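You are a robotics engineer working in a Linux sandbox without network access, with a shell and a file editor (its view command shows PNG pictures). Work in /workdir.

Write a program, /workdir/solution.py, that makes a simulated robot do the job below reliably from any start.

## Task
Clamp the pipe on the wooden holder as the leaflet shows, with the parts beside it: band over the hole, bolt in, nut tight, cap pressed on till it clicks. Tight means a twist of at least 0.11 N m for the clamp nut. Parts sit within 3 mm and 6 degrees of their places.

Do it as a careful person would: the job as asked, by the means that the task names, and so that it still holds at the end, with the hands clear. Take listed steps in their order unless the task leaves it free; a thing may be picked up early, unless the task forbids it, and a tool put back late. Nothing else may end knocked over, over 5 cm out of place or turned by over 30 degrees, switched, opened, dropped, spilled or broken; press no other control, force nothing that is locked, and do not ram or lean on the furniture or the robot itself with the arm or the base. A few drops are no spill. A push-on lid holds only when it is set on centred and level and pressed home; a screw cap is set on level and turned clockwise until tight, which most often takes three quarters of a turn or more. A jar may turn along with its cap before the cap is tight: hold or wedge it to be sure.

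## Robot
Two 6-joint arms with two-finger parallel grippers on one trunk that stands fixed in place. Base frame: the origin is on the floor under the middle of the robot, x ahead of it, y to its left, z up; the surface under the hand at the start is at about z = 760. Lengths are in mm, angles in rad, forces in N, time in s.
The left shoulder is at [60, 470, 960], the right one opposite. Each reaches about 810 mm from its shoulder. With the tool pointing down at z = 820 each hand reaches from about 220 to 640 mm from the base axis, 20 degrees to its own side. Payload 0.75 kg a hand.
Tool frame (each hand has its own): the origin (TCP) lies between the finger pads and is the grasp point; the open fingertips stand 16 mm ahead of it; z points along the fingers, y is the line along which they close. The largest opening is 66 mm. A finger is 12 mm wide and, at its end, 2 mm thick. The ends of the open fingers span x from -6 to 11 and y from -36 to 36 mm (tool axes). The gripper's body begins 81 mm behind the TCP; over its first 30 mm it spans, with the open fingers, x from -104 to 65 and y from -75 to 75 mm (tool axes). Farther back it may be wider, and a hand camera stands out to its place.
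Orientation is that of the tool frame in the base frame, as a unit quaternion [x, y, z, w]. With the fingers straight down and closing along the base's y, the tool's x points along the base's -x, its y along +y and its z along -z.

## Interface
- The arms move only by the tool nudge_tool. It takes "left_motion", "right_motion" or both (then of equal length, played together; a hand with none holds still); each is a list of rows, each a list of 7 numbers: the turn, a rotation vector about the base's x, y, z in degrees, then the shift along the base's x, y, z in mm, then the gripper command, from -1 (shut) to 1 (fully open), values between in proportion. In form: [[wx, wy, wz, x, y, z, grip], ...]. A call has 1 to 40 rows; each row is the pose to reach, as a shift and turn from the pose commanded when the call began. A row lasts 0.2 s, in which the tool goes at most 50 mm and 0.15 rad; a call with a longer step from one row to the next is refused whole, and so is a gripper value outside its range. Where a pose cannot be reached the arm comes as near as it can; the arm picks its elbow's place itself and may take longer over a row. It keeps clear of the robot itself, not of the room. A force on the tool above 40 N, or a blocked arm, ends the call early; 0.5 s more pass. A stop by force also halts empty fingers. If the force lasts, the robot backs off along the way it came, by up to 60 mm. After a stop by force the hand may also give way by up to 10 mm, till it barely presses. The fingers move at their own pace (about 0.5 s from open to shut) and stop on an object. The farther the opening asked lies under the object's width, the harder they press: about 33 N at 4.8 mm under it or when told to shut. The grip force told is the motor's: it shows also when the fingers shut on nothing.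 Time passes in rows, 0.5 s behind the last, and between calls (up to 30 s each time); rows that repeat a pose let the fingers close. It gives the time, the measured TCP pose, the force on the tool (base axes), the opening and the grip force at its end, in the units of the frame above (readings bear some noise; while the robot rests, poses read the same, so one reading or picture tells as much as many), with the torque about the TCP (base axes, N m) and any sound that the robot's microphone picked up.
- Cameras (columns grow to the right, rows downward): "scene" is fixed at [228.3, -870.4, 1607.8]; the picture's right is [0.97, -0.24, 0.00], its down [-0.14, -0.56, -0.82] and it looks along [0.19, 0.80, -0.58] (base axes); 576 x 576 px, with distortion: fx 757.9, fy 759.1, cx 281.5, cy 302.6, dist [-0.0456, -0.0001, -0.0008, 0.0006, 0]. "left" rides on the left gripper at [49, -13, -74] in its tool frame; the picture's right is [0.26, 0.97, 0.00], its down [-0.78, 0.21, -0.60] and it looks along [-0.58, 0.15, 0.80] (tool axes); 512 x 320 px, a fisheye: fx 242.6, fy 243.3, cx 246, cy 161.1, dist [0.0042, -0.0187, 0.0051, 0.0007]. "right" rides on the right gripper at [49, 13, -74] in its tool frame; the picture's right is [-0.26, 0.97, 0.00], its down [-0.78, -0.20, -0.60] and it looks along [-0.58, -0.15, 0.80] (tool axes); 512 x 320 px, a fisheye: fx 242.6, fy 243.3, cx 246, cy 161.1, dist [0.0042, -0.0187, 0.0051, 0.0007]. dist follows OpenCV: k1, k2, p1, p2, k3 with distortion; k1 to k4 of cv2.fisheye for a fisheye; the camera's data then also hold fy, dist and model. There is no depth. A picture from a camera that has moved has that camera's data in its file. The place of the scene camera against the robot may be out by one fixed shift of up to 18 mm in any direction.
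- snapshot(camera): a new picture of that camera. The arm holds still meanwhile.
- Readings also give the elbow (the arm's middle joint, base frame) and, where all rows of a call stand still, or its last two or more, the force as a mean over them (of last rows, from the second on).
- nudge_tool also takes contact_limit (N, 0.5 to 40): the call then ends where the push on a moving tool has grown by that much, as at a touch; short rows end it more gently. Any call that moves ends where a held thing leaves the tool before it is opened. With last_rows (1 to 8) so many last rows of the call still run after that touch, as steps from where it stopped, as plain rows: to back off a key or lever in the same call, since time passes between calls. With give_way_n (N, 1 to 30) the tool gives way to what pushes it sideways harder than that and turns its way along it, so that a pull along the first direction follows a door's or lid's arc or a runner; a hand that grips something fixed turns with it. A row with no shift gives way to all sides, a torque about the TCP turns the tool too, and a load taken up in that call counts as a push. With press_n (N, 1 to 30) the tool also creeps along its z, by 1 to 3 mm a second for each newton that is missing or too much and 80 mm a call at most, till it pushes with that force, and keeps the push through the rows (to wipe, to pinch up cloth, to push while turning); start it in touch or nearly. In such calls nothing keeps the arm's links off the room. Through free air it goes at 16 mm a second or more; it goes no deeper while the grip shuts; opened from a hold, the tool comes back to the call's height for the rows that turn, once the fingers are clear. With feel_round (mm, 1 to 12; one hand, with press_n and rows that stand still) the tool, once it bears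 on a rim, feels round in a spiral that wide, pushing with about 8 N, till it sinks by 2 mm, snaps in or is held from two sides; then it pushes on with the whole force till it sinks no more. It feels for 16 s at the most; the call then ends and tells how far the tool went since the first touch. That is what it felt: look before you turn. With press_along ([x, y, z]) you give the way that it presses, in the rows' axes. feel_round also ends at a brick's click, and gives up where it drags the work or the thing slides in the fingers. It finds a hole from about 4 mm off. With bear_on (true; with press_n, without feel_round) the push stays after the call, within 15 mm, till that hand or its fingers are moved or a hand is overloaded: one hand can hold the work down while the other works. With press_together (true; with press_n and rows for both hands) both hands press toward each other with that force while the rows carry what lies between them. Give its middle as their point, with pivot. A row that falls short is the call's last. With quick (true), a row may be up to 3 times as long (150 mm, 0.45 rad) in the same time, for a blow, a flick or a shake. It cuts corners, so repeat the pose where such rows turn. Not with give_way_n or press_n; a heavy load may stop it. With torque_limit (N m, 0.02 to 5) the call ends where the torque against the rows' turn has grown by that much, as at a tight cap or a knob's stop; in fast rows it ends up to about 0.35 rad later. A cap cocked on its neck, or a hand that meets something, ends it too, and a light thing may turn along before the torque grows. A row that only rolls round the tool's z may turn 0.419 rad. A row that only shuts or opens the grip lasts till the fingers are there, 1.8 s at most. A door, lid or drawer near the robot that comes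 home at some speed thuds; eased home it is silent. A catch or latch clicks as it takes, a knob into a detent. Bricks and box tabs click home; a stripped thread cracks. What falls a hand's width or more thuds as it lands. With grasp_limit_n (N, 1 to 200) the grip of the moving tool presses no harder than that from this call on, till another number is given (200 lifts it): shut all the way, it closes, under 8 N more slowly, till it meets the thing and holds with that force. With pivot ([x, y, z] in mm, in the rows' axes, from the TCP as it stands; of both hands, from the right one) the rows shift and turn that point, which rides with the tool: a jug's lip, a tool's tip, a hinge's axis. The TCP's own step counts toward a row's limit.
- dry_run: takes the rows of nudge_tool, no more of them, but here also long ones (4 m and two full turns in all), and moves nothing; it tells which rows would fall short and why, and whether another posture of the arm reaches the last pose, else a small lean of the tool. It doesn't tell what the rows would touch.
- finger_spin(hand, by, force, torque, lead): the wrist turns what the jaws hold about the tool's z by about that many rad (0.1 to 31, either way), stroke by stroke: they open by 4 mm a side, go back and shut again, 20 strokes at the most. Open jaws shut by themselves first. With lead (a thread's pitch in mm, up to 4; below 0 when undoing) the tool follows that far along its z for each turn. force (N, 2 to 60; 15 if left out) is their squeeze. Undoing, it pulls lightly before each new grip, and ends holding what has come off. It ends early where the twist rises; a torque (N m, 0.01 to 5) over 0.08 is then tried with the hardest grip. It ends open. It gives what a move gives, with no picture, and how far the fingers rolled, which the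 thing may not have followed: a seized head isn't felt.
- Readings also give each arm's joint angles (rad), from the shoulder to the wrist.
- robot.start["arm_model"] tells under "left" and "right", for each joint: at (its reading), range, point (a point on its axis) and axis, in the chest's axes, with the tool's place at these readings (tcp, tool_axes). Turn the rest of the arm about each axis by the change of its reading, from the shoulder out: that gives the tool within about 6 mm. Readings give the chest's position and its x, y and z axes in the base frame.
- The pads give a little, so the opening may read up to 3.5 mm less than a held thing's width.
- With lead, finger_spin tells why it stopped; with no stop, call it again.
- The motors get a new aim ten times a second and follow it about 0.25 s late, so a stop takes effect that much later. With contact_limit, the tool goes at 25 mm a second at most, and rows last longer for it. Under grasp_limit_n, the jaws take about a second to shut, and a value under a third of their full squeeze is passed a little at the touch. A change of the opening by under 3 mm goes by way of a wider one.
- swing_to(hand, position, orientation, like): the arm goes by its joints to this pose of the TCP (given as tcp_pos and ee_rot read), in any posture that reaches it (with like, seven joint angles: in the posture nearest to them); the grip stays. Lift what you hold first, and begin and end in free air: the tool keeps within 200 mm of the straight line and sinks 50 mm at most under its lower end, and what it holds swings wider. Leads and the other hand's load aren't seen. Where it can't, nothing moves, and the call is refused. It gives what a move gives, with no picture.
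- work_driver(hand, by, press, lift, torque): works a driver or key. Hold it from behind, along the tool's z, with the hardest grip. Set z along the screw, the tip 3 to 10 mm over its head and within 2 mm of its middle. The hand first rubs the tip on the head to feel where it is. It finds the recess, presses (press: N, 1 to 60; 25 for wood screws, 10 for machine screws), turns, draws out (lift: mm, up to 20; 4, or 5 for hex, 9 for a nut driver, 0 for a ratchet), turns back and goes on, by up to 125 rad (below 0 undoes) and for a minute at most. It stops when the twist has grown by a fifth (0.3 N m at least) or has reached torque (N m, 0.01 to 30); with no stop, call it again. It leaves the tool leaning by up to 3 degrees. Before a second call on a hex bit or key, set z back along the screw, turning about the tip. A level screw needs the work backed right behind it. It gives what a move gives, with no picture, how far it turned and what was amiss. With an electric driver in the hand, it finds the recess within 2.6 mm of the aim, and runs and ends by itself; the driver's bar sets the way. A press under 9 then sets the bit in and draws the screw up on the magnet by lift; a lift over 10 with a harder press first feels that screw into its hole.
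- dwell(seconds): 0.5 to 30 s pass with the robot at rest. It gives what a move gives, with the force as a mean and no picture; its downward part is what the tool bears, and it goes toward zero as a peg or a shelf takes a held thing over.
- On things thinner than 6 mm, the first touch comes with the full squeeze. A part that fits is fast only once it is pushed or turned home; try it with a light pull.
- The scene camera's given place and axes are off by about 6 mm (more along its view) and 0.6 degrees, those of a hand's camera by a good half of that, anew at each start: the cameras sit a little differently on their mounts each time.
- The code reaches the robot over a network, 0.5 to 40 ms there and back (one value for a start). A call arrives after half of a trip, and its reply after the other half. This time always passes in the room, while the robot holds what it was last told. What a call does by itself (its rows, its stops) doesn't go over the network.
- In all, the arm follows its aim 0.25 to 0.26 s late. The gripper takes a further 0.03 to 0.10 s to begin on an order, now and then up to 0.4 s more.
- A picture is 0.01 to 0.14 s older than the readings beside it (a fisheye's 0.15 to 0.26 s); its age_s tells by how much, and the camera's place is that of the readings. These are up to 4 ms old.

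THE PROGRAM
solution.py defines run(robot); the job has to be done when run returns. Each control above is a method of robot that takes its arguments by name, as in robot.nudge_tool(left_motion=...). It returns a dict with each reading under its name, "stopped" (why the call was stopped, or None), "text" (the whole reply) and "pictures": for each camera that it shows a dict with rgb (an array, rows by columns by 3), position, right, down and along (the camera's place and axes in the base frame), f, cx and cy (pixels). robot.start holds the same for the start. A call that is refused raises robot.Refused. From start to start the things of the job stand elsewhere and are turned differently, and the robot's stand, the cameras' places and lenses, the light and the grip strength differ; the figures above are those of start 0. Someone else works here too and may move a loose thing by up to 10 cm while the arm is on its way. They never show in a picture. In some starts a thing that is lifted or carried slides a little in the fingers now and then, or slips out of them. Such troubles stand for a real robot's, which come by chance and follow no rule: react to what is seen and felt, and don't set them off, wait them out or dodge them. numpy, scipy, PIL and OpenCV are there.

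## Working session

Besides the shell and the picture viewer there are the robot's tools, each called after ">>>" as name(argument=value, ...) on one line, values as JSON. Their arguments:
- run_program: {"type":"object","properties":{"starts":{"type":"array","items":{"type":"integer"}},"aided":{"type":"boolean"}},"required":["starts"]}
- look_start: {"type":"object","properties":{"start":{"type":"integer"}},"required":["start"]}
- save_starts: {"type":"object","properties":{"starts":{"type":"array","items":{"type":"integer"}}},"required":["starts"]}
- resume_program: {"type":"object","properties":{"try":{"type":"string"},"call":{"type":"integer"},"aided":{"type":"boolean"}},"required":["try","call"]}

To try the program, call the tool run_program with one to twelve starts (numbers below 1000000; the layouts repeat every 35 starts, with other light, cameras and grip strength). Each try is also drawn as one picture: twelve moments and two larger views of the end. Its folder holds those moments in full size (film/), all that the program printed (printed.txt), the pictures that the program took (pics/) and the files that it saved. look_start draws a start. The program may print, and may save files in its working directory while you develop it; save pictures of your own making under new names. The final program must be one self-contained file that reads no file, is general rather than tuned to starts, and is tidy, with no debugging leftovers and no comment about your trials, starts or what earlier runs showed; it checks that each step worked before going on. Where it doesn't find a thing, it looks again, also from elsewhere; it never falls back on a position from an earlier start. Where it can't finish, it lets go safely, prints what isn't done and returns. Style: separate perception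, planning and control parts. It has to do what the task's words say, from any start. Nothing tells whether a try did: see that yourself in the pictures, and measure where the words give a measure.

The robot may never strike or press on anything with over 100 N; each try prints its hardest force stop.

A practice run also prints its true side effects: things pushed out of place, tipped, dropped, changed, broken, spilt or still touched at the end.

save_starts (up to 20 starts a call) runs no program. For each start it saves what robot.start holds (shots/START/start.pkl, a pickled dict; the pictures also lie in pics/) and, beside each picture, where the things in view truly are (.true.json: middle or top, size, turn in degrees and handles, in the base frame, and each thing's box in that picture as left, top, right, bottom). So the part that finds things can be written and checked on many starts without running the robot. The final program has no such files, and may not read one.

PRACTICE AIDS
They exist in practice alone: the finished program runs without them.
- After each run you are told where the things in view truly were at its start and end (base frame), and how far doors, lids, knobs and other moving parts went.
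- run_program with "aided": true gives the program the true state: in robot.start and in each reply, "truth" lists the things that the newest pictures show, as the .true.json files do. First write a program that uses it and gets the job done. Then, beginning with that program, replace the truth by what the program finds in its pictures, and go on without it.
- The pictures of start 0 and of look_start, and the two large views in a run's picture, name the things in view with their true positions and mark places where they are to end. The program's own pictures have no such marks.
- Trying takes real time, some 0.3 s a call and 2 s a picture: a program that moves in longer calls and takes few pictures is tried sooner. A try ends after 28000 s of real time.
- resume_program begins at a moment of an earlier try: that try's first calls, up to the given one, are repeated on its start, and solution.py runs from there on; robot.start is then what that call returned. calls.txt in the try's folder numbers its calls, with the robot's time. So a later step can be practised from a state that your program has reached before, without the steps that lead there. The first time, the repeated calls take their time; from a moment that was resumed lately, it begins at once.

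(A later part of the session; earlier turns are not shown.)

View /workdir/tmp/a.png

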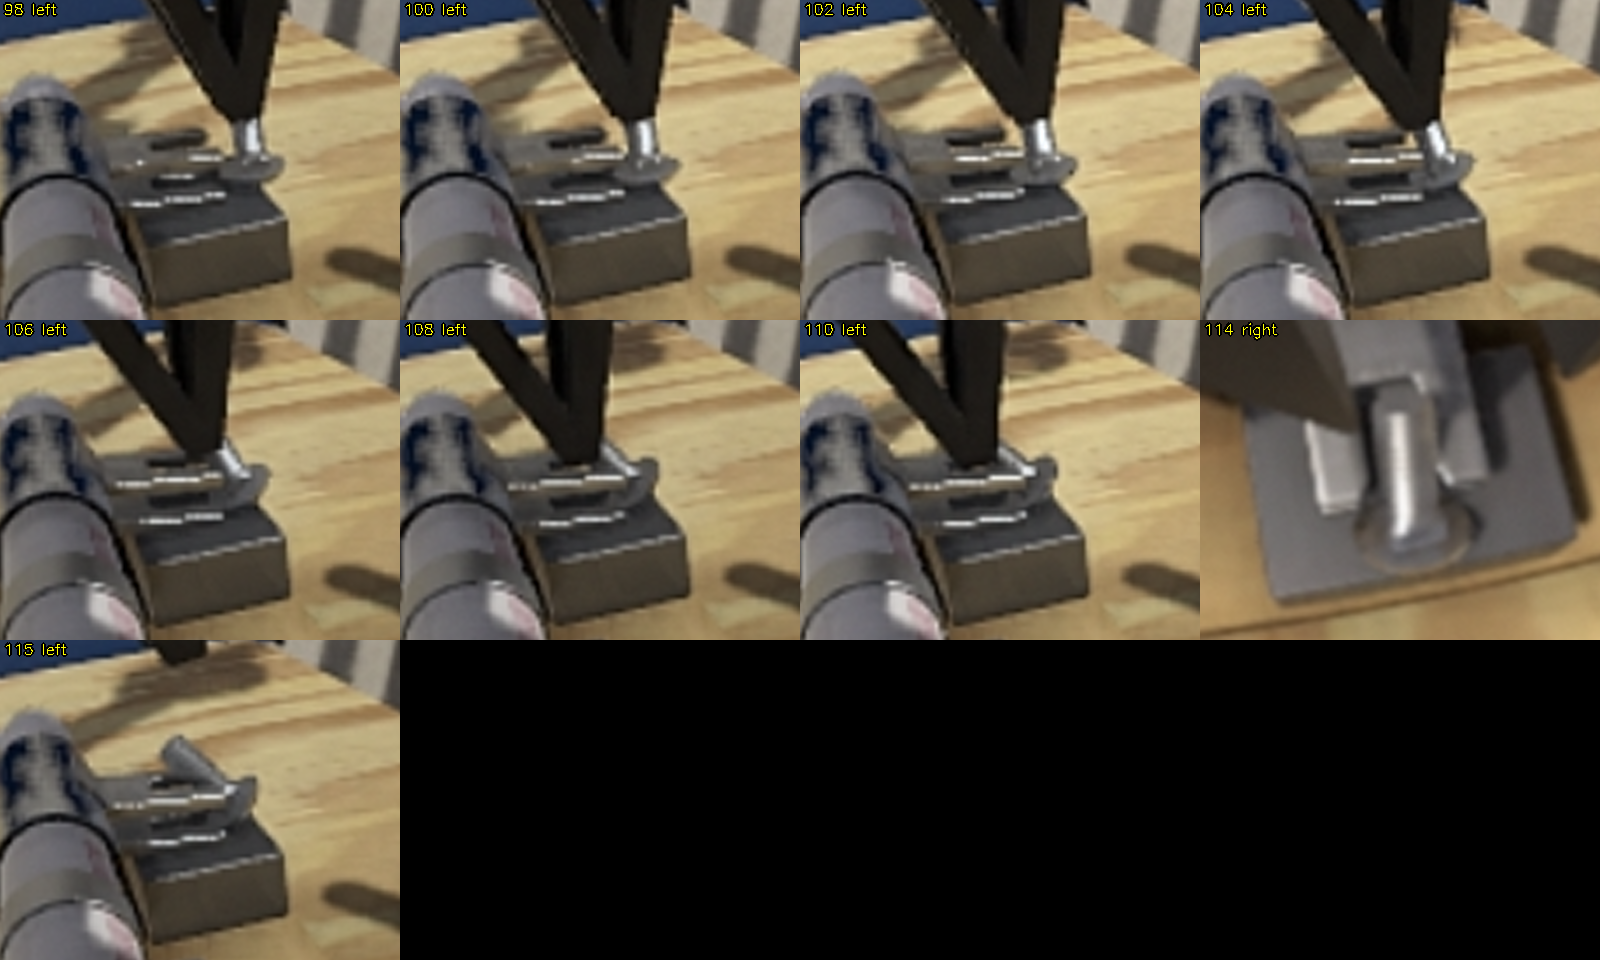

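```bash
cd /workdir && wc -l src/*.py *.py
```

```text
   102 src/a_geometry.py
   377 src/b_fit.py
   122 src/c_models.py
    61 src/d_kinematics.py
   100 src/e_belief.py
    67 src/f_eyes.py
   142 src/h_plan.py
   145 src/i_grasp.py
   153 src/k_control.py
   116 src/m_handling.py
     5 build.py
    61 dev.py
    81 hooks.py
    68 lib0.py
    14 mont.py
    26 show.py
  1530 solution.py
    16 vis0.py
    57 x1.py
    22 x2.py
    38 x3.py
    31 x4.py
    31 x5.py
    60 x6.py
  3425 total
```

```bash
cd /workdir && cat src/a_geometry.py src/b_fit.py
```

```text
"""Clamp the pipe on the wooden holder: band over the hole, bolt in, nut tight, cap on.

The program has five parts: geometry, perception, planning, control and the job itself.
Lengths are in mm and angles in rad unless a name says degrees; poses are 4 x 4 matrices.
"""
import itertools

import cv2
import numpy as np
from scipy.spatial import ConvexHull
from scipy.spatial.transform import Rotation

# ======================================================================================
# Geometry
# ======================================================================================

X, Y, Z = np.eye(3)
DEG = np.pi / 180


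def unit(v):
    v = np.asarray(v, float)
    return v / (np.linalg.norm(v, axis=-1, keepdims=True) + 1e-12)


def turn(rotvec):
    return cv2.Rodrigues(np.asarray(rotvec, float))[0]


def rotvec_of(rot):
    return Rotation.from_matrix(rot).as_rotvec()


def pose(pos=(0, 0, 0), rot=None):
    t = np.eye(4)
    t[:3, 3] = pos
    if rot is not None:
        t[:3, :3] = rot
    return t


def spin(axis, angle):
    return pose(rot=turn(np.asarray(axis, float) * angle))


def inverse(t):
    return pose(-t[:3, :3].T @ t[:3, 3], t[:3, :3].T)


def apply(t, points):
    return np.asarray(points, float) @ t[:3, :3].T + t[:3, 3]


def twist_pose(d):
    """The pose of a small motion given as (shift, rotation vector)."""
    return pose(d[:3], turn(d[3:]))


def twist_of(t):
    return np.r_[t[:3, 3], rotvec_of(t[:3, :3])]


def skew(v):
    return np.array([[0, -v[2], v[1]], [v[2], 0, -v[0]], [-v[1], v[0], 0]])


def adjoint(t):
    """Carries a small motion from the frame t into the frame that t is given in."""
    rot = t[:3, :3]
    return np.block([[rot, skew(t[:3, 3]) @ rot], [np.zeros((3, 3)), rot]])


def spread(shift, degrees):
    """Covariance of a pose from its standard deviations in mm and degrees."""
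    return np.diag(np.r_[np.ones(3) * shift, np.ones(3) * degrees * DEG] ** 2)


def carried(t, cov):
    a = adjoint(t)
    return a @ cov @ a.T


def wrap(angle, period=2 * np.pi):
    return (angle + period / 2) % period - period / 2


def yaw_of(t):
    return np.arctan2(t[1, 0] - t[0, 1], t[0, 0] + t[1, 1])


def frame_along(axis):
    """A rotation whose z is the given axis."""
    z = unit(axis)
    x = unit(np.cross(Y if abs(z[1]) < 0.9 else -Z, z))
    return np.array([x, np.cross(z, x), z]).T


def slerp(a, b, s):
    """The pose at the share s of the straight way from a to b."""
    rot = turn(s * rotvec_of(b[:3, :3] @ a[:3, :3].T)) @ a[:3, :3]
    return pose(a[:3, 3] + s * (b[:3, 3] - a[:3, 3]), rot)


# ======================================================================================
# Perception: solids, pictures, and the fit of a solid's edges to a picture
# ======================================================================================

PLAIN, PALE, DARK = 0, 1, 2   # an edge's inner side: anything, greyer than wood, darker


def along_line(a, b, step):
    n = max(1, int(round(np.linalg.norm(b - a) / step)))
    return a + np.outer((np.arange(n) + 0.5) / n, b - a), np.tile(unit(b - a), (n, 1))


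class Hull:
    """A convex solid round some points, which only hides other things."""

    weight = 0

    def __init__(self, points):
        planes = np.unique(ConvexHull(points).equations.round(4), axis=0)
        self.normals, self.offsets = planes[:, :3], -planes[:, 3]

    def hides(self, points, eye, margin):
        start = points @ self.normals.T - self.offsets - margin
        rate = (eye - points) @ self.normals.T
        at = -start / np.where(np.abs(rate) < 1e-9, 1e-9, rate)
        enter = np.where(rate < 0, at, 0).max(1)
        leave = np.where(rate >= 0, at, 1).min(1)
        return np.maximum(enter, 0) < np.minimum(leave, 1)


class Prism(Hull):
    """A convex outline in x, y drawn out from z0 to z1, and set at a pose."""

    def __init__(self, outline, z0, z1, at=None, kind=PLAIN, step=4.0, weight=1.0, skip=()):
        self.at = np.eye(4) if at is None else at
        self.kind, self.weight = kind, weight
        outline = np.asarray(outline, float)
        n = len(outline)
        low, high = (apply(self.at, np.c_[outline, np.full(n, z)]) for z in (z0, z1))
        up = self.at[:3, 2]
        sides = unit(np.cross(np.roll(low, -1, 0) - low, up))
        self.normals = np.vstack([sides, -up, up])
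        self.offsets = np.einsum('ij,ij->i', self.normals, np.vstack([low, low[0], high[0]]))
        self.lines = []
        for i in range(n):
            j = (i + 1) % n
            for a, b, faces in ((low[i], low[j], (i, n)), (high[i], high[j], (i, n + 1)),
                                (low[j], high[j], (i, j))):
                if not set(faces) & set(skip):
                    self.lines.append((along_line(a, b, step), faces))

    def edges(self, eye):
        facing = self.normals @ eye > self.offsets
        for (points, tangents), (f, g) in self.lines:
            if facing[f] or facing[g]:
                outward = np.tile(unit(self.normals[f] + self.normals[g]), (len(points), 1))
                outline = facing[f] != facing[g]
                yield points, tangents, outward, self.kind if outline else PLAIN, \
                    self.weight * (1.0 if outline else 0.6)


def box(x, y, z, **style):
    return Prism([(x[0], y[0]), (x[1], y[0]), (x[1], y[1]), (x[0], y[1])], *z, **style)


class Cylinder:
    """A round solid along the z of a pose; rims tells which of its two ends show as edges."""

    def __init__(self, radius, z0, z1, at=None, kind=PLAIN, step=4.0, weight=1.0,
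                 rims=(True, True), sides=True):
        self.at = np.eye(4) if at is None else at
        self.radius, self.ends, self.rims, self.sides = radius, (z0, z1), rims, sides
        self.kind, self.step, self.weight = kind, step, weight

    def edges(self, eye):
        rot, r = self.at[:3, :3], self.radius
        e = apply(inverse(self.at), eye)
        towards, far = np.arctan2(e[1], e[0]), np.hypot(e[0], e[1])
        half = np.arccos(min(1.0, r / far))
        if self.sides and far > r:
            for a in (towards - half, towards + half):
                out = np.array([np.cos(a), np.sin(a), 0])
                points, tangents = along_line(r * out + self.ends[0] * Z,
                                              r * out + self.ends[1] * Z, self.step)
                yield apply(self.at, points), tangents @ rot.T, \
                    np.tile(rot @ out, (len(points), 1)), self.kind, self.weight
        a = np.linspace(0, 2 * np.pi, max(12, int(2 * np.pi * r / self.step)), endpoint=False)
        out = np.c_[np.cos(a), np.sin(a), 0 * a]
        near = np.abs(wrap(a - towards)) < half
        for z, sign, shown in zip(self.ends, (-1, 1), self.rims):
            facing = sign * (e[2] - z) > 0
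            groups = ((~near, True), (near, False)) if facing else ((near, True),)
            for chosen, outline in groups if shown else ():
                o = out[chosen]
                yield apply(self.at, r * o + z * Z), np.cross(Z, o) @ rot.T, \
                    unit(o + sign * Z) @ rot.T, self.kind if outline else PLAIN, \
                    self.weight * (1.0 if outline else 0.6)

    def hides(self, points, eye, margin):
        back = inverse(self.at)
        p = apply(back, points)
        d = apply(back, eye) - p
        a = (d[:, :2] ** 2).sum(1) + 1e-9
        b = (p[:, :2] * d[:, :2]).sum(1)
        root = b * b - a * ((p[:, :2] ** 2).sum(1) - (self.radius + margin) ** 2)
        s = np.sqrt(np.maximum(root, 0))
        dz = np.where(np.abs(d[:, 2]) < 1e-9, 1e-9, d[:, 2])
        t0, t1 = (self.ends[0] - margin - p[:, 2]) / dz, (self.ends[1] + margin - p[:, 2]) / dz
        enter = np.maximum.reduce([(-b - s) / a, np.minimum(t0, t1), 0 * a])
        leave = np.minimum.reduce([(-b + s) / a, np.maximum(t0, t1), 1 + 0 * a])
        return (root > 0) & (enter < leave)


class Stroke:
    """Edges that hide nothing: lines through corners, with the inner side on their left."""

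    def __init__(self, corners, normal, kind=PLAIN, step=2.0, weight=1.0):
        corners, self.normal = np.asarray(corners, float), np.asarray(normal, float)
        parts = [along_line(a, b, step) for a, b in zip(corners, corners[1:])]
        self.points, self.tangents = (np.vstack(p) for p in zip(*parts))
        self.kind, self.weight = kind, weight

    def edges(self, eye):
        yield self.points, self.tangents, np.cross(self.tangents, self.normal), \
            self.kind, self.weight

    def hides(self, points, eye, margin):
        return np.zeros(len(points), bool)


class Edges:
    """The edge points of some solids that an eye sees; others are (pose, solids) in the way."""

    def __init__(self, solids, eye, others=()):
        found = [e for s in solids if s.weight for e in s.edges(eye) if len(e[0])]
        self.points, self.tangents, self.outward = (
            np.vstack([e[i] for e in found]) for i in range(3))
        self.kinds, self.weights = (
            np.concatenate([np.full(len(e[0]), e[i]) for e in found]) for i in (3, 4))
        hidden = np.zeros(len(self.points), bool)
        for solid in solids:
            hidden |= solid.hides(self.points, eye, -0.25)
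        for at, things in others:
            back = inverse(at)
            points, other_eye = apply(back, self.points), apply(back, eye)
            for solid in things:
                hidden |= solid.hides(points, other_eye, -0.8)
        self.keep(~hidden)

    def keep(self, chosen):
        for name in ('points', 'tangents', 'outward', 'kinds', 'weights'):
            setattr(self, name, getattr(self, name)[chosen])


class Picture:
    """A camera's picture with its lens, its colour features and the pixels that can be used."""

    DIRECTIONS = 16

    def __init__(self, data):
        self.rgb = np.asarray(data['rgb'])
        self.focal = np.array([data['f'], data.get('fy', data['f'])])
        self.centre = np.array([data['cx'], data['cy']])
        self.dist = np.asarray(data.get('dist', np.zeros(5)), float)
        self.fisheye = data.get('model') == 'fisheye'
        axes = np.array([data['right'], data['down'], data['along']], float).T
        self.told = pose(data['position'], Rotation.from_matrix(axes).as_matrix())
        smooth = cv2.GaussianBlur(self.rgb.astype(np.float32), (0, 0), 0.6)
        r, g, b = cv2.split(smooth)
        self.light = np.sqrt((r + g + b) / 765 + 0.01)
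        self.grey = (b - (r + g) / 2) / (b + (r + g) / 2 + 30)
        self.features = cv2.merge([self.light, 1.3 * self.grey, (r - g) / (r + g + 30)])
        rows, cols = np.indices(r.shape)
        self.usable = np.ones(r.shape, np.uint8)
        if self.fisheye:
            self.usable[np.hypot(cols - self.centre[0], rows - self.centre[1]) > 256] = 0
        self.usable[[0, 1, -2, -1]] = 0
        self.usable[:, [0, 1, -2, -1]] = 0
        self._maps = {}

    def project(self, p):
        k = self.dist
        if self.fisheye:
            r = np.hypot(p[..., 0], p[..., 1]) + 1e-9
            t = np.arctan2(r, p[..., 2])
            s = t * t
            scale = t * (1 + s * (k[0] + s * (k[1] + s * (k[2] + s * k[3])))) / r
        else:
            depth = np.maximum(p[..., 2], 1e-3)
            s = np.minimum((p[..., 0] ** 2 + p[..., 1] ** 2) / depth ** 2, 1.0)
            scale = (1 + s * (k[0] + s * k[1])) / depth
        return self.centre + self.focal * p[..., :2] * scale[..., None]

    def rays(self, pixels):
        m = (np.asarray(pixels, float) - self.centre) / self.focal
        d = np.linalg.norm(m, axis=-1, keepdims=True) + 1e-12
        t, k = d, self.dist
        for _ in range(6):
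            s = t * t
            t = d / (1 + s * (k[0] + s * (k[1] + self.fisheye * s * (k[2] + s * k[3]))))
        angle = t if self.fisheye else np.arctan(t)
        return np.concatenate([np.sin(angle) * m / d, np.cos(angle)], -1)

    def index(self, pixels):
        h, w = self.usable.shape
        return np.clip(pixels[..., 1] + 0.5, 0, h - 1).astype(np.int32), \
            np.clip(pixels[..., 0] + 0.5, 0, w - 1).astype(np.int32)

    def shows(self, pixels):
        return self.usable[self.index(pixels)] > 0

    def sample(self, image, pixels):
        grid = np.atleast_3d(pixels.astype(np.float32).T).T if pixels.ndim < 3 else \
            pixels.astype(np.float32)
        found = cv2.remap(image, grid.reshape(-1, pixels.shape[-2], 2), None, cv2.INTER_LINEAR,
                          borderMode=cv2.BORDER_REPLICATE)
        return found.reshape(pixels.shape[:-1] + image.shape[2:])

    def edge_maps(self, kind, reach):
        """How much each pixel looks like an edge of this kind, for each outward direction."""
        if (kind, reach) in self._maps:
            return self._maps[kind, reach]
        maps = np.empty((self.DIRECTIONS,) + self.usable.shape, np.uint8)
        if reach:
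            square = np.ones((2 * reach + 1,) * 2, np.uint8)
            for i, m in enumerate(self.edge_maps(kind, 0)):
                maps[i] = cv2.blur(cv2.dilate(m, square), (reach // 2 * 2 + 3,) * 2)
        else:
            gx, gy = ([cv2.Sobel(f, -1, *d, scale=0.25) for f in cv2.split(self.features)]
                      for d in ((1, 0), (0, 1)))
            xx, xy, yy = (sum(p * q for p, q in zip(u, v)) for u, v in ((gx, gx), (gx, gy), (gy, gy)))
            half = self.DIRECTIONS // 2
            ways = [(float(np.cos(a)), float(np.sin(a))) for a in np.arange(half) * np.pi / half]
            sizes = [cv2.sqrt(np.abs(c * c * xx + 2 * c * s * xy + s * s * yy)) for c, s in ways]
            for i, (c, s) in enumerate(ways):
                light, grey = c * gx[0] + s * gy[0], c * gx[1] + s * gy[1]
                across = 0.9 * sizes[(i + half // 2) % half]
                for j, sign in ((i, 1), (i + half, -1)):
                    g = np.maximum(contrast(sizes[i], sign * light, sign * grey, kind) - across, 0)
                    maps[j] = cv2.divide(g, g + 0.06, scale=255, dtype=cv2.CV_8U) * self.usable
        self._maps[kind, reach] = maps
        return maps


def contrast(size, lighter, greyer, kind):
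    """How well a change of the features from inside to outside suits an edge's kind."""
    if kind == PALE:
        return np.maximum(0.6 * size - 0.9 * greyer, 0)
    if kind == DARK:
        return size * (lighter > 0)
    return size


class Fit:
    """Where a thing stands in a camera's frame, and how well the picture bears that out."""

    def __init__(self, at, info, pull, support, count):
        self.at, self.info, self.pull = at, info, pull
        self.support, self.count = support, count


def linearise(picture, edges, at):
    """Pixels, outward pixel normals, and how the pixels move with the thing's own motion."""
    rot = at[:3, :3]
    p = apply(at, edges.points)
    pixels = picture.project(p)
    by_shift = np.stack([(picture.project(p + 0.05 * axis) - pixels) / 0.05 for axis in rot.T], -1)
    by_turn = np.cross(edges.points[:, None], by_shift)
    tangent = np.einsum('nij,nj->ni', by_shift, edges.tangents)
    normals = unit(tangent[:, ::-1] * (1, -1))
    outward = np.einsum('nij,nj,ni->n', by_shift, edges.outward, normals)
    return pixels, normals * np.where(outward < 0, -1, 1)[:, None], \
        np.concatenate([by_shift, by_turn], -1)


def edge_scores(picture, edges, pixels, normals, reach):
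    """The mean edge response for each of many placings of the same edge points."""
    bins = np.round(np.arctan2(normals[..., 1], normals[..., 0]) / (2 * np.pi)
                    * picture.DIRECTIONS).astype(int) % picture.DIRECTIONS
    rows, cols = picture.index(pixels)
    flat = rows * picture.usable.shape[1] + cols
    response = np.zeros(flat.shape, np.float32)
    for kind in np.unique(edges.kinds):
        i = edges.kinds == kind
        response[:, i] = picture.edge_maps(kind, reach).take(
            flat[:, i] + bins[i] * picture.usable.size)
    response[picture.usable.take(flat) == 0] = 50 + 6 * reach
    return response @ edges.weights / edges.weights.sum() / 255


def search(picture, solids, at, cov, others=(), tries=2500, keep=3):
    """The few (score, pose) within the given uncertainty that best suit the picture's edges."""
    edges = Edges(solids, inverse(at)[:3, 3], others)
    if len(edges.points) < 4:
        return [(0.0, at)]
    rng = np.random.default_rng(0)
    edges.keep(rng.permutation(len(edges.points))[:160])
    pixels, normals, motion = linearise(picture, edges, at)
    root = np.linalg.cholesky(cov + 1e-12 * np.eye(6))
    motion = (motion @ root).reshape(-1, 6)
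    size = np.sqrt((motion ** 2).sum() / len(pixels))
    guesses = 1.2 * rng.standard_normal((tries, 6))
    guesses[0] = 0
    _, gains, axes = np.linalg.svd(motion / np.sqrt(len(pixels)), full_matrices=False)
    for reach in [r for r in (6, 3) if r < size / 2] + [1, 1]:
        moved = np.float32(pixels + (guesses @ motion.T).reshape(len(guesses), -1, 2))
        scores = edge_scores(picture, edges, moved, normals, reach) - 0.004 * (guesses ** 2).sum(1)
        order = np.argsort(-scores)[:40]
        best = guesses[order]
        width = np.minimum(0.5, 0.6 * reach / gains)
        guesses = np.vstack([best, np.repeat(best, 30, 0)
                             + (rng.standard_normal((1200, 6)) * width) @ axes])
    chosen = []
    for score, guess in zip(scores[order], best):
        if all(np.linalg.norm(gains * (axes @ (guess - c))) > 2.5 for _, c in chosen):
            chosen.append((score, guess))
    return [(score, at @ twist_pose(root @ c)) for score, c in chosen[:keep]]


def edge_candidates(picture, edges, pixels, normals, reach):
    """Offsets along each normal at which the picture has an edge, and their strengths."""
    steps = np.arange(-reach - 1, reach + 1.01, 0.5)
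    line = pixels[:, None] + steps[:, None] * normals[:, None]
    side = (normals[:, ::-1] * (1, -1))[:, None]
    profile = sum(picture.sample(picture.features, line + s * side) for s in (-1, 0, 1)) / 3
    change = profile[:, 3:] - profile[:, :-3]
    strength = np.zeros(change.shape[:2])
    for kind in np.unique(edges.kinds):
        c = change[edges.kinds == kind]
        strength[edges.kinds == kind] = contrast(np.linalg.norm(c, axis=-1), c[..., 0], c[..., 1], kind)
    before, here, after = strength[:, :-2], strength[:, 1:-1], strength[:, 2:]
    peak = (here >= before) & (here > after) & (here > 0.012)
    offsets = steps[2:-3] + 0.25 + 0.25 * (after - before) / np.maximum(
        2 * here - before - after, 1e-6) * peak
    return offsets, peak * here / (here + 0.05)


def refine(picture, solids, at, prior, cov, others=()):
    """Robust least squares of the edge offsets, starting from at and held by the prior."""
    weight_of_prior = np.linalg.inv(cov + 1e-12 * np.eye(6))
    fit = Fit(prior, np.zeros((6, 6)), np.zeros(6), 0.0, 0)
    for widths in ((2.5, 2.0, 1.5), (1.2, 1.0, 0.8), (0.7, 0.7, 0.7)):
        edges = Edges(solids, inverse(at)[:3, 3], others)
        edges.keep(picture.shows(picture.project(apply(at, edges.points))))
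        if len(edges.points) < 6:
            return fit
        pixels, normals, motion = linearise(picture, edges, at)
        rate = np.einsum('ni,nij->nj', normals, motion)
        offsets, strength = edge_candidates(picture, edges, pixels, normals, 5)
        away = twist_of(inverse(prior) @ at)
        step, each = np.zeros(6), np.arange(len(pixels))
        for width in widths:
            miss = offsets - (rate @ step)[:, None]
            belief = strength / (1 + (miss / (1.6 * width)) ** 2) ** 2
            best = belief.argmax(1)
            weights = belief[each, best] * edges.weights / 0.8
            info = rate.T @ (rate * weights[:, None])
            pull = rate.T @ (weights * offsets[each, best])
            step = np.linalg.solve(info + weight_of_prior, pull - weight_of_prior @ away)
        at = at @ twist_pose(step)
        support = belief[each, best] @ edges.weights / edges.weights.sum()
        fit = Fit(at, info, pull - info @ step, support, len(pixels))
    return fit


def locate(picture, solids, prior, cov, others=(), **how):
    """The best fit of the solids near a prior pose; cov is in the thing's own frame."""
    weight_of_prior = np.linalg.inv(cov + 1e-12 * np.eye(6))

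    def merit(fit):
        away = twist_of(inverse(prior) @ fit.at)
        return (fit.support - 0.2) * fit.count ** 0.5 - 0.03 * away @ weight_of_prior @ away

    return max((refine(picture, solids, at, prior, cov, others)
                for _, at in search(picture, solids, prior, cov, others, **how)), key=merit)
```

```bash
cd /workdir && cat src/c_models.py src/d_kinematics.py src/e_belief.py
```

```text
# ======================================================================================
# Perception: the shapes of the fingers and of the things of the job
# ======================================================================================

TIP_Z, TIP_X = 16.3, 3.5   # the fingertips' end and their middle, in the tool frame


def finger_edges(gap):
    """The outline of both fingers as the hand's camera sees it, in the tool frame."""
    strokes = []
    for s in (-1, 1):
        def at(x, out, z):
            return x, s * (gap / 2 + out), z
        strokes += [Stroke([at(7.2, 0, TIP_Z), at(-0.2, 0, TIP_Z)], s * -Z, DARK, 1.0),
                    Stroke([at(-1.16, 0, TIP_Z), at(-24.5, 6.3, -50)], s * -X, DARK, 2.5),
                    Stroke([at(8.16, 2.75, TIP_Z), at(15.65, 17.84, -20)], s * X, DARK, 2.0)]
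    return strokes


def finger_pieces(gap):
    """The corners of the convex pieces of both fingers, in the tool frame."""
    blade = [(8.2, 0, TIP_Z), (8.2, 2.8, TIP_Z), (-1.2, 0, TIP_Z), (-1.2, 2.8, TIP_Z),
             (-28, 7.2, -60), (20, 6, -40), (19.8, 26.2, -40), (-10, 30, -60)]
    knuckle = [(12 + 13 * np.cos(a), out, -52 + 13 * np.sin(a))
               for a in np.arange(8) * np.pi / 4 for out in (6, 36)]
    root = [(x, out, z) for x, z in ((-27, -58), (18, -58), (18, -80), (-27, -80))
            for out in (7, 45)]
    return [np.add(corners, (0, gap / 2, 0)) * (1, side, 1)
            for side in (-1, 1) for corners in (blade, knuckle, root)]


def hand_solids(gap):
    """A hand as it stands in the other camera's way."""
    body = [((-32, 66), (-34, 34), (-115, -66)), ((-32, 32), (-75, 75), (-115, -78)),
            ((-104, 38), (-38, 38), (-235, -81))]
    return [Hull(corners) for corners in finger_pieces(gap)] + [box(*b, weight=0) for b in body]


def mask_fingers(picture, mount, gap):
    """Marks the pixels that the fingers cover as unusable."""
    covered = np.zeros_like(picture.usable)
    for corners in finger_pieces(gap):
        points = np.vstack([(s * corners[:, None] + (1 - s) * corners).reshape(-1, 3)
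                            for s in (0.25, 0.5)])
        pixels = picture.project(apply(inverse(mount), points))
        cv2.fillConvexPoly(covered, cv2.convexHull(np.round(pixels).astype(np.int32)), 1)
    disc = cv2.getStructuringElement(cv2.MORPH_ELLIPSE, (7, 7))
    picture.usable[cv2.dilate(covered, disc) > 0] = 0


# The holder's frame lies on the table under the hole: y runs along the pipe toward its fixed
# end, x away from the robot. The band's frame is the same, but lies on the pipe's axis.
TABLE_Z = 760.0
PIPE_Z, PIPE_END, PIPE_R, BLOCK_Z = 50.0, -79.2, 13.35, 37.0
ALONG_Y = spin(X, -np.pi / 2)
ON_PIPE = pose((0, 0, PIPE_Z))


def circle(x, y, z, radius, n=8):
    a = np.linspace(0, 2 * np.pi, n + 1)
    return np.c_[x + radius * np.cos(a), y + radius * np.sin(a), z + 0 * a]


def mark_on_pipe(radius, n):
    points = circle(0, 0, 0, radius, n)
    points[:, 2] = PIPE_Z + np.sqrt(13.75 ** 2 - points[:, 0] ** 2)
    return points


HOLDER = [
    Cylinder(13.6, PIPE_END, 70, ON_PIPE @ ALONG_Y, PALE, rims=(True, False)),
    Cylinder(13.6, 88, 120, ON_PIPE @ ALONG_Y, PALE, rims=(False, False)),
    Cylinder(13.6, 70, 150, ON_PIPE @ ALONG_Y, weight=0),
    box((-59.9, -20.8), (-28.1, 28.1), (17.5, BLOCK_Z), kind=PALE, step=3),
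    box((-62.1, 35.4), (-110.3, 150), (0, 17.5), step=7, weight=0.7),
    box((-28, 28), (70.2, 86.8), (17.5, 36.4), weight=0.7),
    box((-28, 28), (120.2, 136.8), (17.5, 36.4), weight=0.7),
    Stroke(mark_on_pipe(6.65, 16), Z, PLAIN, 3),
    Stroke(mark_on_pipe(1.75, 8), Z, DARK, 2),
    *(Stroke(circle(x, y, 18.2, 3.4), Z, PALE, 3) for x in (-53.2, 26.9) for y in (-101.4, 142)),
]


LUG_TIP, LUG_HALF, LUG_TOP, SLOT_END = -47.3, 14.6, 7.0, -27.8


def forked_lug(z0, z1, weight):
    style = dict(kind=PALE, step=2.5, weight=weight)
    prong = [(LUG_TIP, -LUG_HALF), (SLOT_END, -LUG_HALF), (SLOT_END, -5.2), (-43.2, -5.2),
             (LUG_TIP, -7.0)]
    return [Prism(prong, z0, z1, skip=(1,), **style),
            Prism([(x, -y) for x, y in prong[::-1]], z0, z1, skip=(2,), **style),
            box((SLOT_END, -14.5), (-LUG_HALF, LUG_HALF), (z0, z1), skip=(1, 3), **style),
            box((SLOT_END, -27), (-5.2, 5.2), (z0, z1), skip=(0, 1, 2), **style)]


BAND = [Cylinder(15.4, -38, 38, ALONG_Y, PALE, 3), *forked_lug(4.9, LUG_TOP, 1.0),
        *forked_lug(-LUG_TOP, -4.9, 0.7)]


def hexagon(across):
    a = (np.arange(6) + 0.5) * np.pi / 3
    return across / np.sqrt(3) * np.c_[np.cos(a), np.sin(a)]


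# The small parts stand on the origins of their frames.
CAP_R, CAP_H, NUT_H, BOLT_H = 16.5, 27.0, 8.3, 30.0
CAP = [Cylinder(CAP_R, 0, CAP_H - 2.3, None, PALE, 3)]
NUT = [Prism(hexagon(14.3), 0, NUT_H, None, PALE, 2), Stroke(circle(0, 0, NUT_H, 4.8, 16), Z, DARK)]
BOLT = [Cylinder(10, 2.5, 5, None, PALE, 2.5, sides=False),
        box((-4.8, 4.8), (-4.8, 4.8), (5, 10), step=2, weight=0.5),
        Cylinder(4.7, 10, BOLT_H, None, PALE, 2, rims=(False, True))]
SOCKET = [Cylinder(9.5, 0, 64, None, PLAIN, 3)]
SHAPES = {'holder': HOLDER, 'band': BAND, 'bolt': BOLT, 'nut': NUT, 'cap': CAP, 'socket': SOCKET}
BAND_AT_REST = pose((0, 0, 15.3)) @ spin(Y, -11 * DEG)   # on the table the lugs' tips rest too


def on_table(name, x, y, yaw):
    """The pose of a thing that rests on the table."""
    at = pose((x, y, TABLE_Z)) @ spin(Z, yaw)
    return at @ BAND_AT_REST if name == 'band' else at

# ======================================================================================
# Geometry of the arms
# ======================================================================================

SIDES = ('left', 'right')
SHOULDERS = {'left': np.array([60.0, 470, 960]), 'right': np.array([60.0, -470, 960])}
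UPPER_ARM, FOREARM, HAND = np.array([59.55, 0, 300]), 300.0, 199.7
STRAIGHTEST = 0.42   # the elbow is never told to go straighter
JOINT_LOW = np.array([-2.9, -1.7, 0.53, -2.2, 0.15, -2.95])
JOINT_HIGH = np.array([2.9, 1.195, 2.75, 2.2, 2.1, 2.95])
DOWN = np.diag([-1.0, 1.0, -1.0])


def other_side(side):
    return SIDES[1 - SIDES.index(side)]


def joints_of(side, reply):
    """The six joint angles of a reply, signed alike for both arms."""
    q = np.array(reply[side + '_joint angles'], float)[[0, 1, 3, 4, 5, 6]]
    return q * (-1, 1, 1, -1, 1, -1) if side == 'left' else q


def chain(side, q):
    """The tool's pose, the joints' places, and each joint's motion as (shift, turn) columns."""
    at, rot, places, axes = SHOULDERS[side], np.eye(3), [], []
    for angle, axis, link in zip(q, (Z, Y, Y, Z, Y, Z),
                                 (0 * Z, UPPER_ARM, FOREARM * Z, 0 * Z, 0 * Z, HAND * Z)):
        places.append(at)
        axes.append(rot @ axis)
        rot = rot @ turn(axis * angle)
        at = at + rot @ link
    return pose(at, rot), np.array(places), np.hstack([np.cross(places, axes), axes]).T


def forward(side, q):
    return chain(side, q)[0]


def solve(side, tools):
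    """Joint angles for one tool pose or a stack of them; beyond reach, the nearest."""
    tools = np.asarray(tools)
    rot = tools[..., :3, :3]
    x, y, z = np.moveaxis(tools[..., :3, 3] - HAND * rot[..., 2] - SHOULDERS[side], -1, 0)
    waist, out = np.arctan2(y, x), np.hypot(x, y)
    upper, skewed = np.linalg.norm(UPPER_ARM), np.arctan2(UPPER_ARM[0], UPPER_ARM[2])
    bend = np.arccos(np.clip((out ** 2 + z ** 2 - upper ** 2 - FOREARM ** 2)
                             / (2 * upper * FOREARM), -1, np.cos(STRAIGHTEST - skewed)))
    lean = np.arctan2(out, z) - np.arctan2(FOREARM * np.sin(bend), upper + FOREARM * np.cos(bend))
    c, s, cw, sw = np.cos(lean + bend), np.sin(lean + bend), np.cos(waist), np.sin(waist)
    forearm = np.array([[cw * c, sw * c, -s], [-sw, cw, 0 * c], [cw * s, sw * s, c]])
    m = np.moveaxis(forearm, (0, 1), (-2, -1)) @ rot
    return np.stack([waist, lean - skewed, bend + skewed, np.arctan2(m[..., 1, 2], m[..., 0, 2]),
                     np.arccos(np.clip(m[..., 2, 2], -1, 1)),
                     np.arctan2(m[..., 2, 1], -m[..., 2, 0])], -1)


def joint_room(q):
    """How far the nearest joint is from the end of its useful range; below 0 out of reach."""
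    return np.minimum(q - JOINT_LOW, JOINT_HIGH - q).min(-1)

# ======================================================================================
# Perception: one Kalman filter for the arms' hidden errors and the places of the things
# ======================================================================================

JOINT_OFFSETS = np.diag([20, 22, 25, 45, 30, 60.0]) ** 2 * 1e-6
WOBBLE = spread(0.9, 0.3)   # what joint offsets leave unexplained; it changes with the posture
MOUNT_ERROR = spread(2.8, 0.35)
FIT_ERROR = spread(0.15, 0.15)


class Belief:
    """A tree of frames: each tool hangs on its arm, and cameras and things on any frame."""

    def __init__(self):
        self.slots, self.parents, self.values, self.joints = {}, {}, {}, {}
        self.cov = np.zeros((0, 0))

    def add_arm(self, side, q, mount):
        self.joints[side] = q
        self.put(side + ' arm', None, np.zeros(6), JOINT_OFFSETS)
        self.put(side, side + ' arm', np.eye(4), WOBBLE)
        self.put(side + ' camera', side, mount, MOUNT_ERROR)

    def put(self, name, parent, value, cov):
        """Sets a frame anew, forgetting all that was known of it."""
        if name not in self.slots:
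            self.slots[name] = slice(len(self.cov), len(self.cov) + 6)
            self.cov = np.pad(self.cov, (0, 6))
        slot = self.slots[name]
        self.parents[name], self.values[name] = parent, value
        self.cov[slot], self.cov[:, slot] = 0, 0
        self.cov[slot, slot] = cov

    def loosen(self, name, cov):
        self.cov[self.slots[name], self.slots[name]] += cov

    def moved(self, side, q):
        way = np.linalg.norm(q - self.joints[side])
        self.joints[side] = q
        kept, slot = np.exp(-way / 1.2 - min(way, 0.02)), self.slots[side]
        self.values[side] = twist_pose(kept * twist_of(self.values[side]))
        self.cov[slot] *= kept
        self.cov[:, slot] *= kept
        self.loosen(side, (1 - kept ** 2) * WOBBLE)

    def _trace(self, name):
        """A frame's pose in the base frame, and how it moves with the filter's state."""
        if name is None:
            return np.eye(4), np.zeros((6, len(self.cov)))
        at, rate = self._trace(self.parents[name])
        if name.endswith(' arm'):
            side = name.split()[0]
            at, _, rate[:, self.slots[name]] = chain(side, self.joints[side] + self.values[name])
        else:
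            at = at @ self.values[name]
            rate[:, self.slots[name]] = adjoint(at)
        return at, rate

    def _relation(self, frame, name):
        (a, rate_a), (b, rate_b) = self._trace(frame), self._trace(name)
        return inverse(a) @ b, adjoint(inverse(b)) @ (rate_b - rate_a)

    def at(self, name, frame=None):
        return self._relation(frame, name)[0]

    def doubt(self, name, frame=None):
        """The covariance of a thing's pose against a frame, in the thing's own axes."""
        rate = self._relation(frame, name)[1]
        return rate @ self.cov @ rate.T

    def hang(self, name, parent):
        """From now on the thing moves with this parent."""
        at, rate = self._relation(parent, name)
        change = np.eye(len(self.cov))
        change[self.slots[name]] = rate
        self.cov = change @ self.cov @ change.T
        self.parents[name], self.values[name] = parent, at

    def learn(self, frame, name, at, info, pull=np.zeros(6)):
        """Takes in that the thing was found at this pose in the frame, with this information."""
        before, step = dict(self.values), np.zeros(len(self.cov))
        for _ in range(3):
            expected, rate = self._relation(frame, name)
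            shared = self.cov @ rate.T
            gain = shared @ np.linalg.inv(np.eye(6) + info @ (rate @ shared + FIT_ERROR))
            step = gain @ (pull + info @ (twist_of(inverse(expected) @ at) + rate @ step))
            for key, slot in self.slots.items():
                self.values[key] = before[key] + step[slot] if key.endswith(' arm') \
                    else before[key] @ twist_pose(step[slot])
        self.cov -= gain @ info @ shared.T
        self.cov = (self.cov + self.cov.T) / 2

    def joints_for(self, side, tools):
        """The joint readings at which the tool truly stands at these poses."""
        return solve(side, np.asarray(tools) @ inverse(self.values[side])) \
            - self.values[side + ' arm']

    def tool_at(self, side, q):
        return forward(side, q + self.values[side + ' arm']) @ self.values[side]
```

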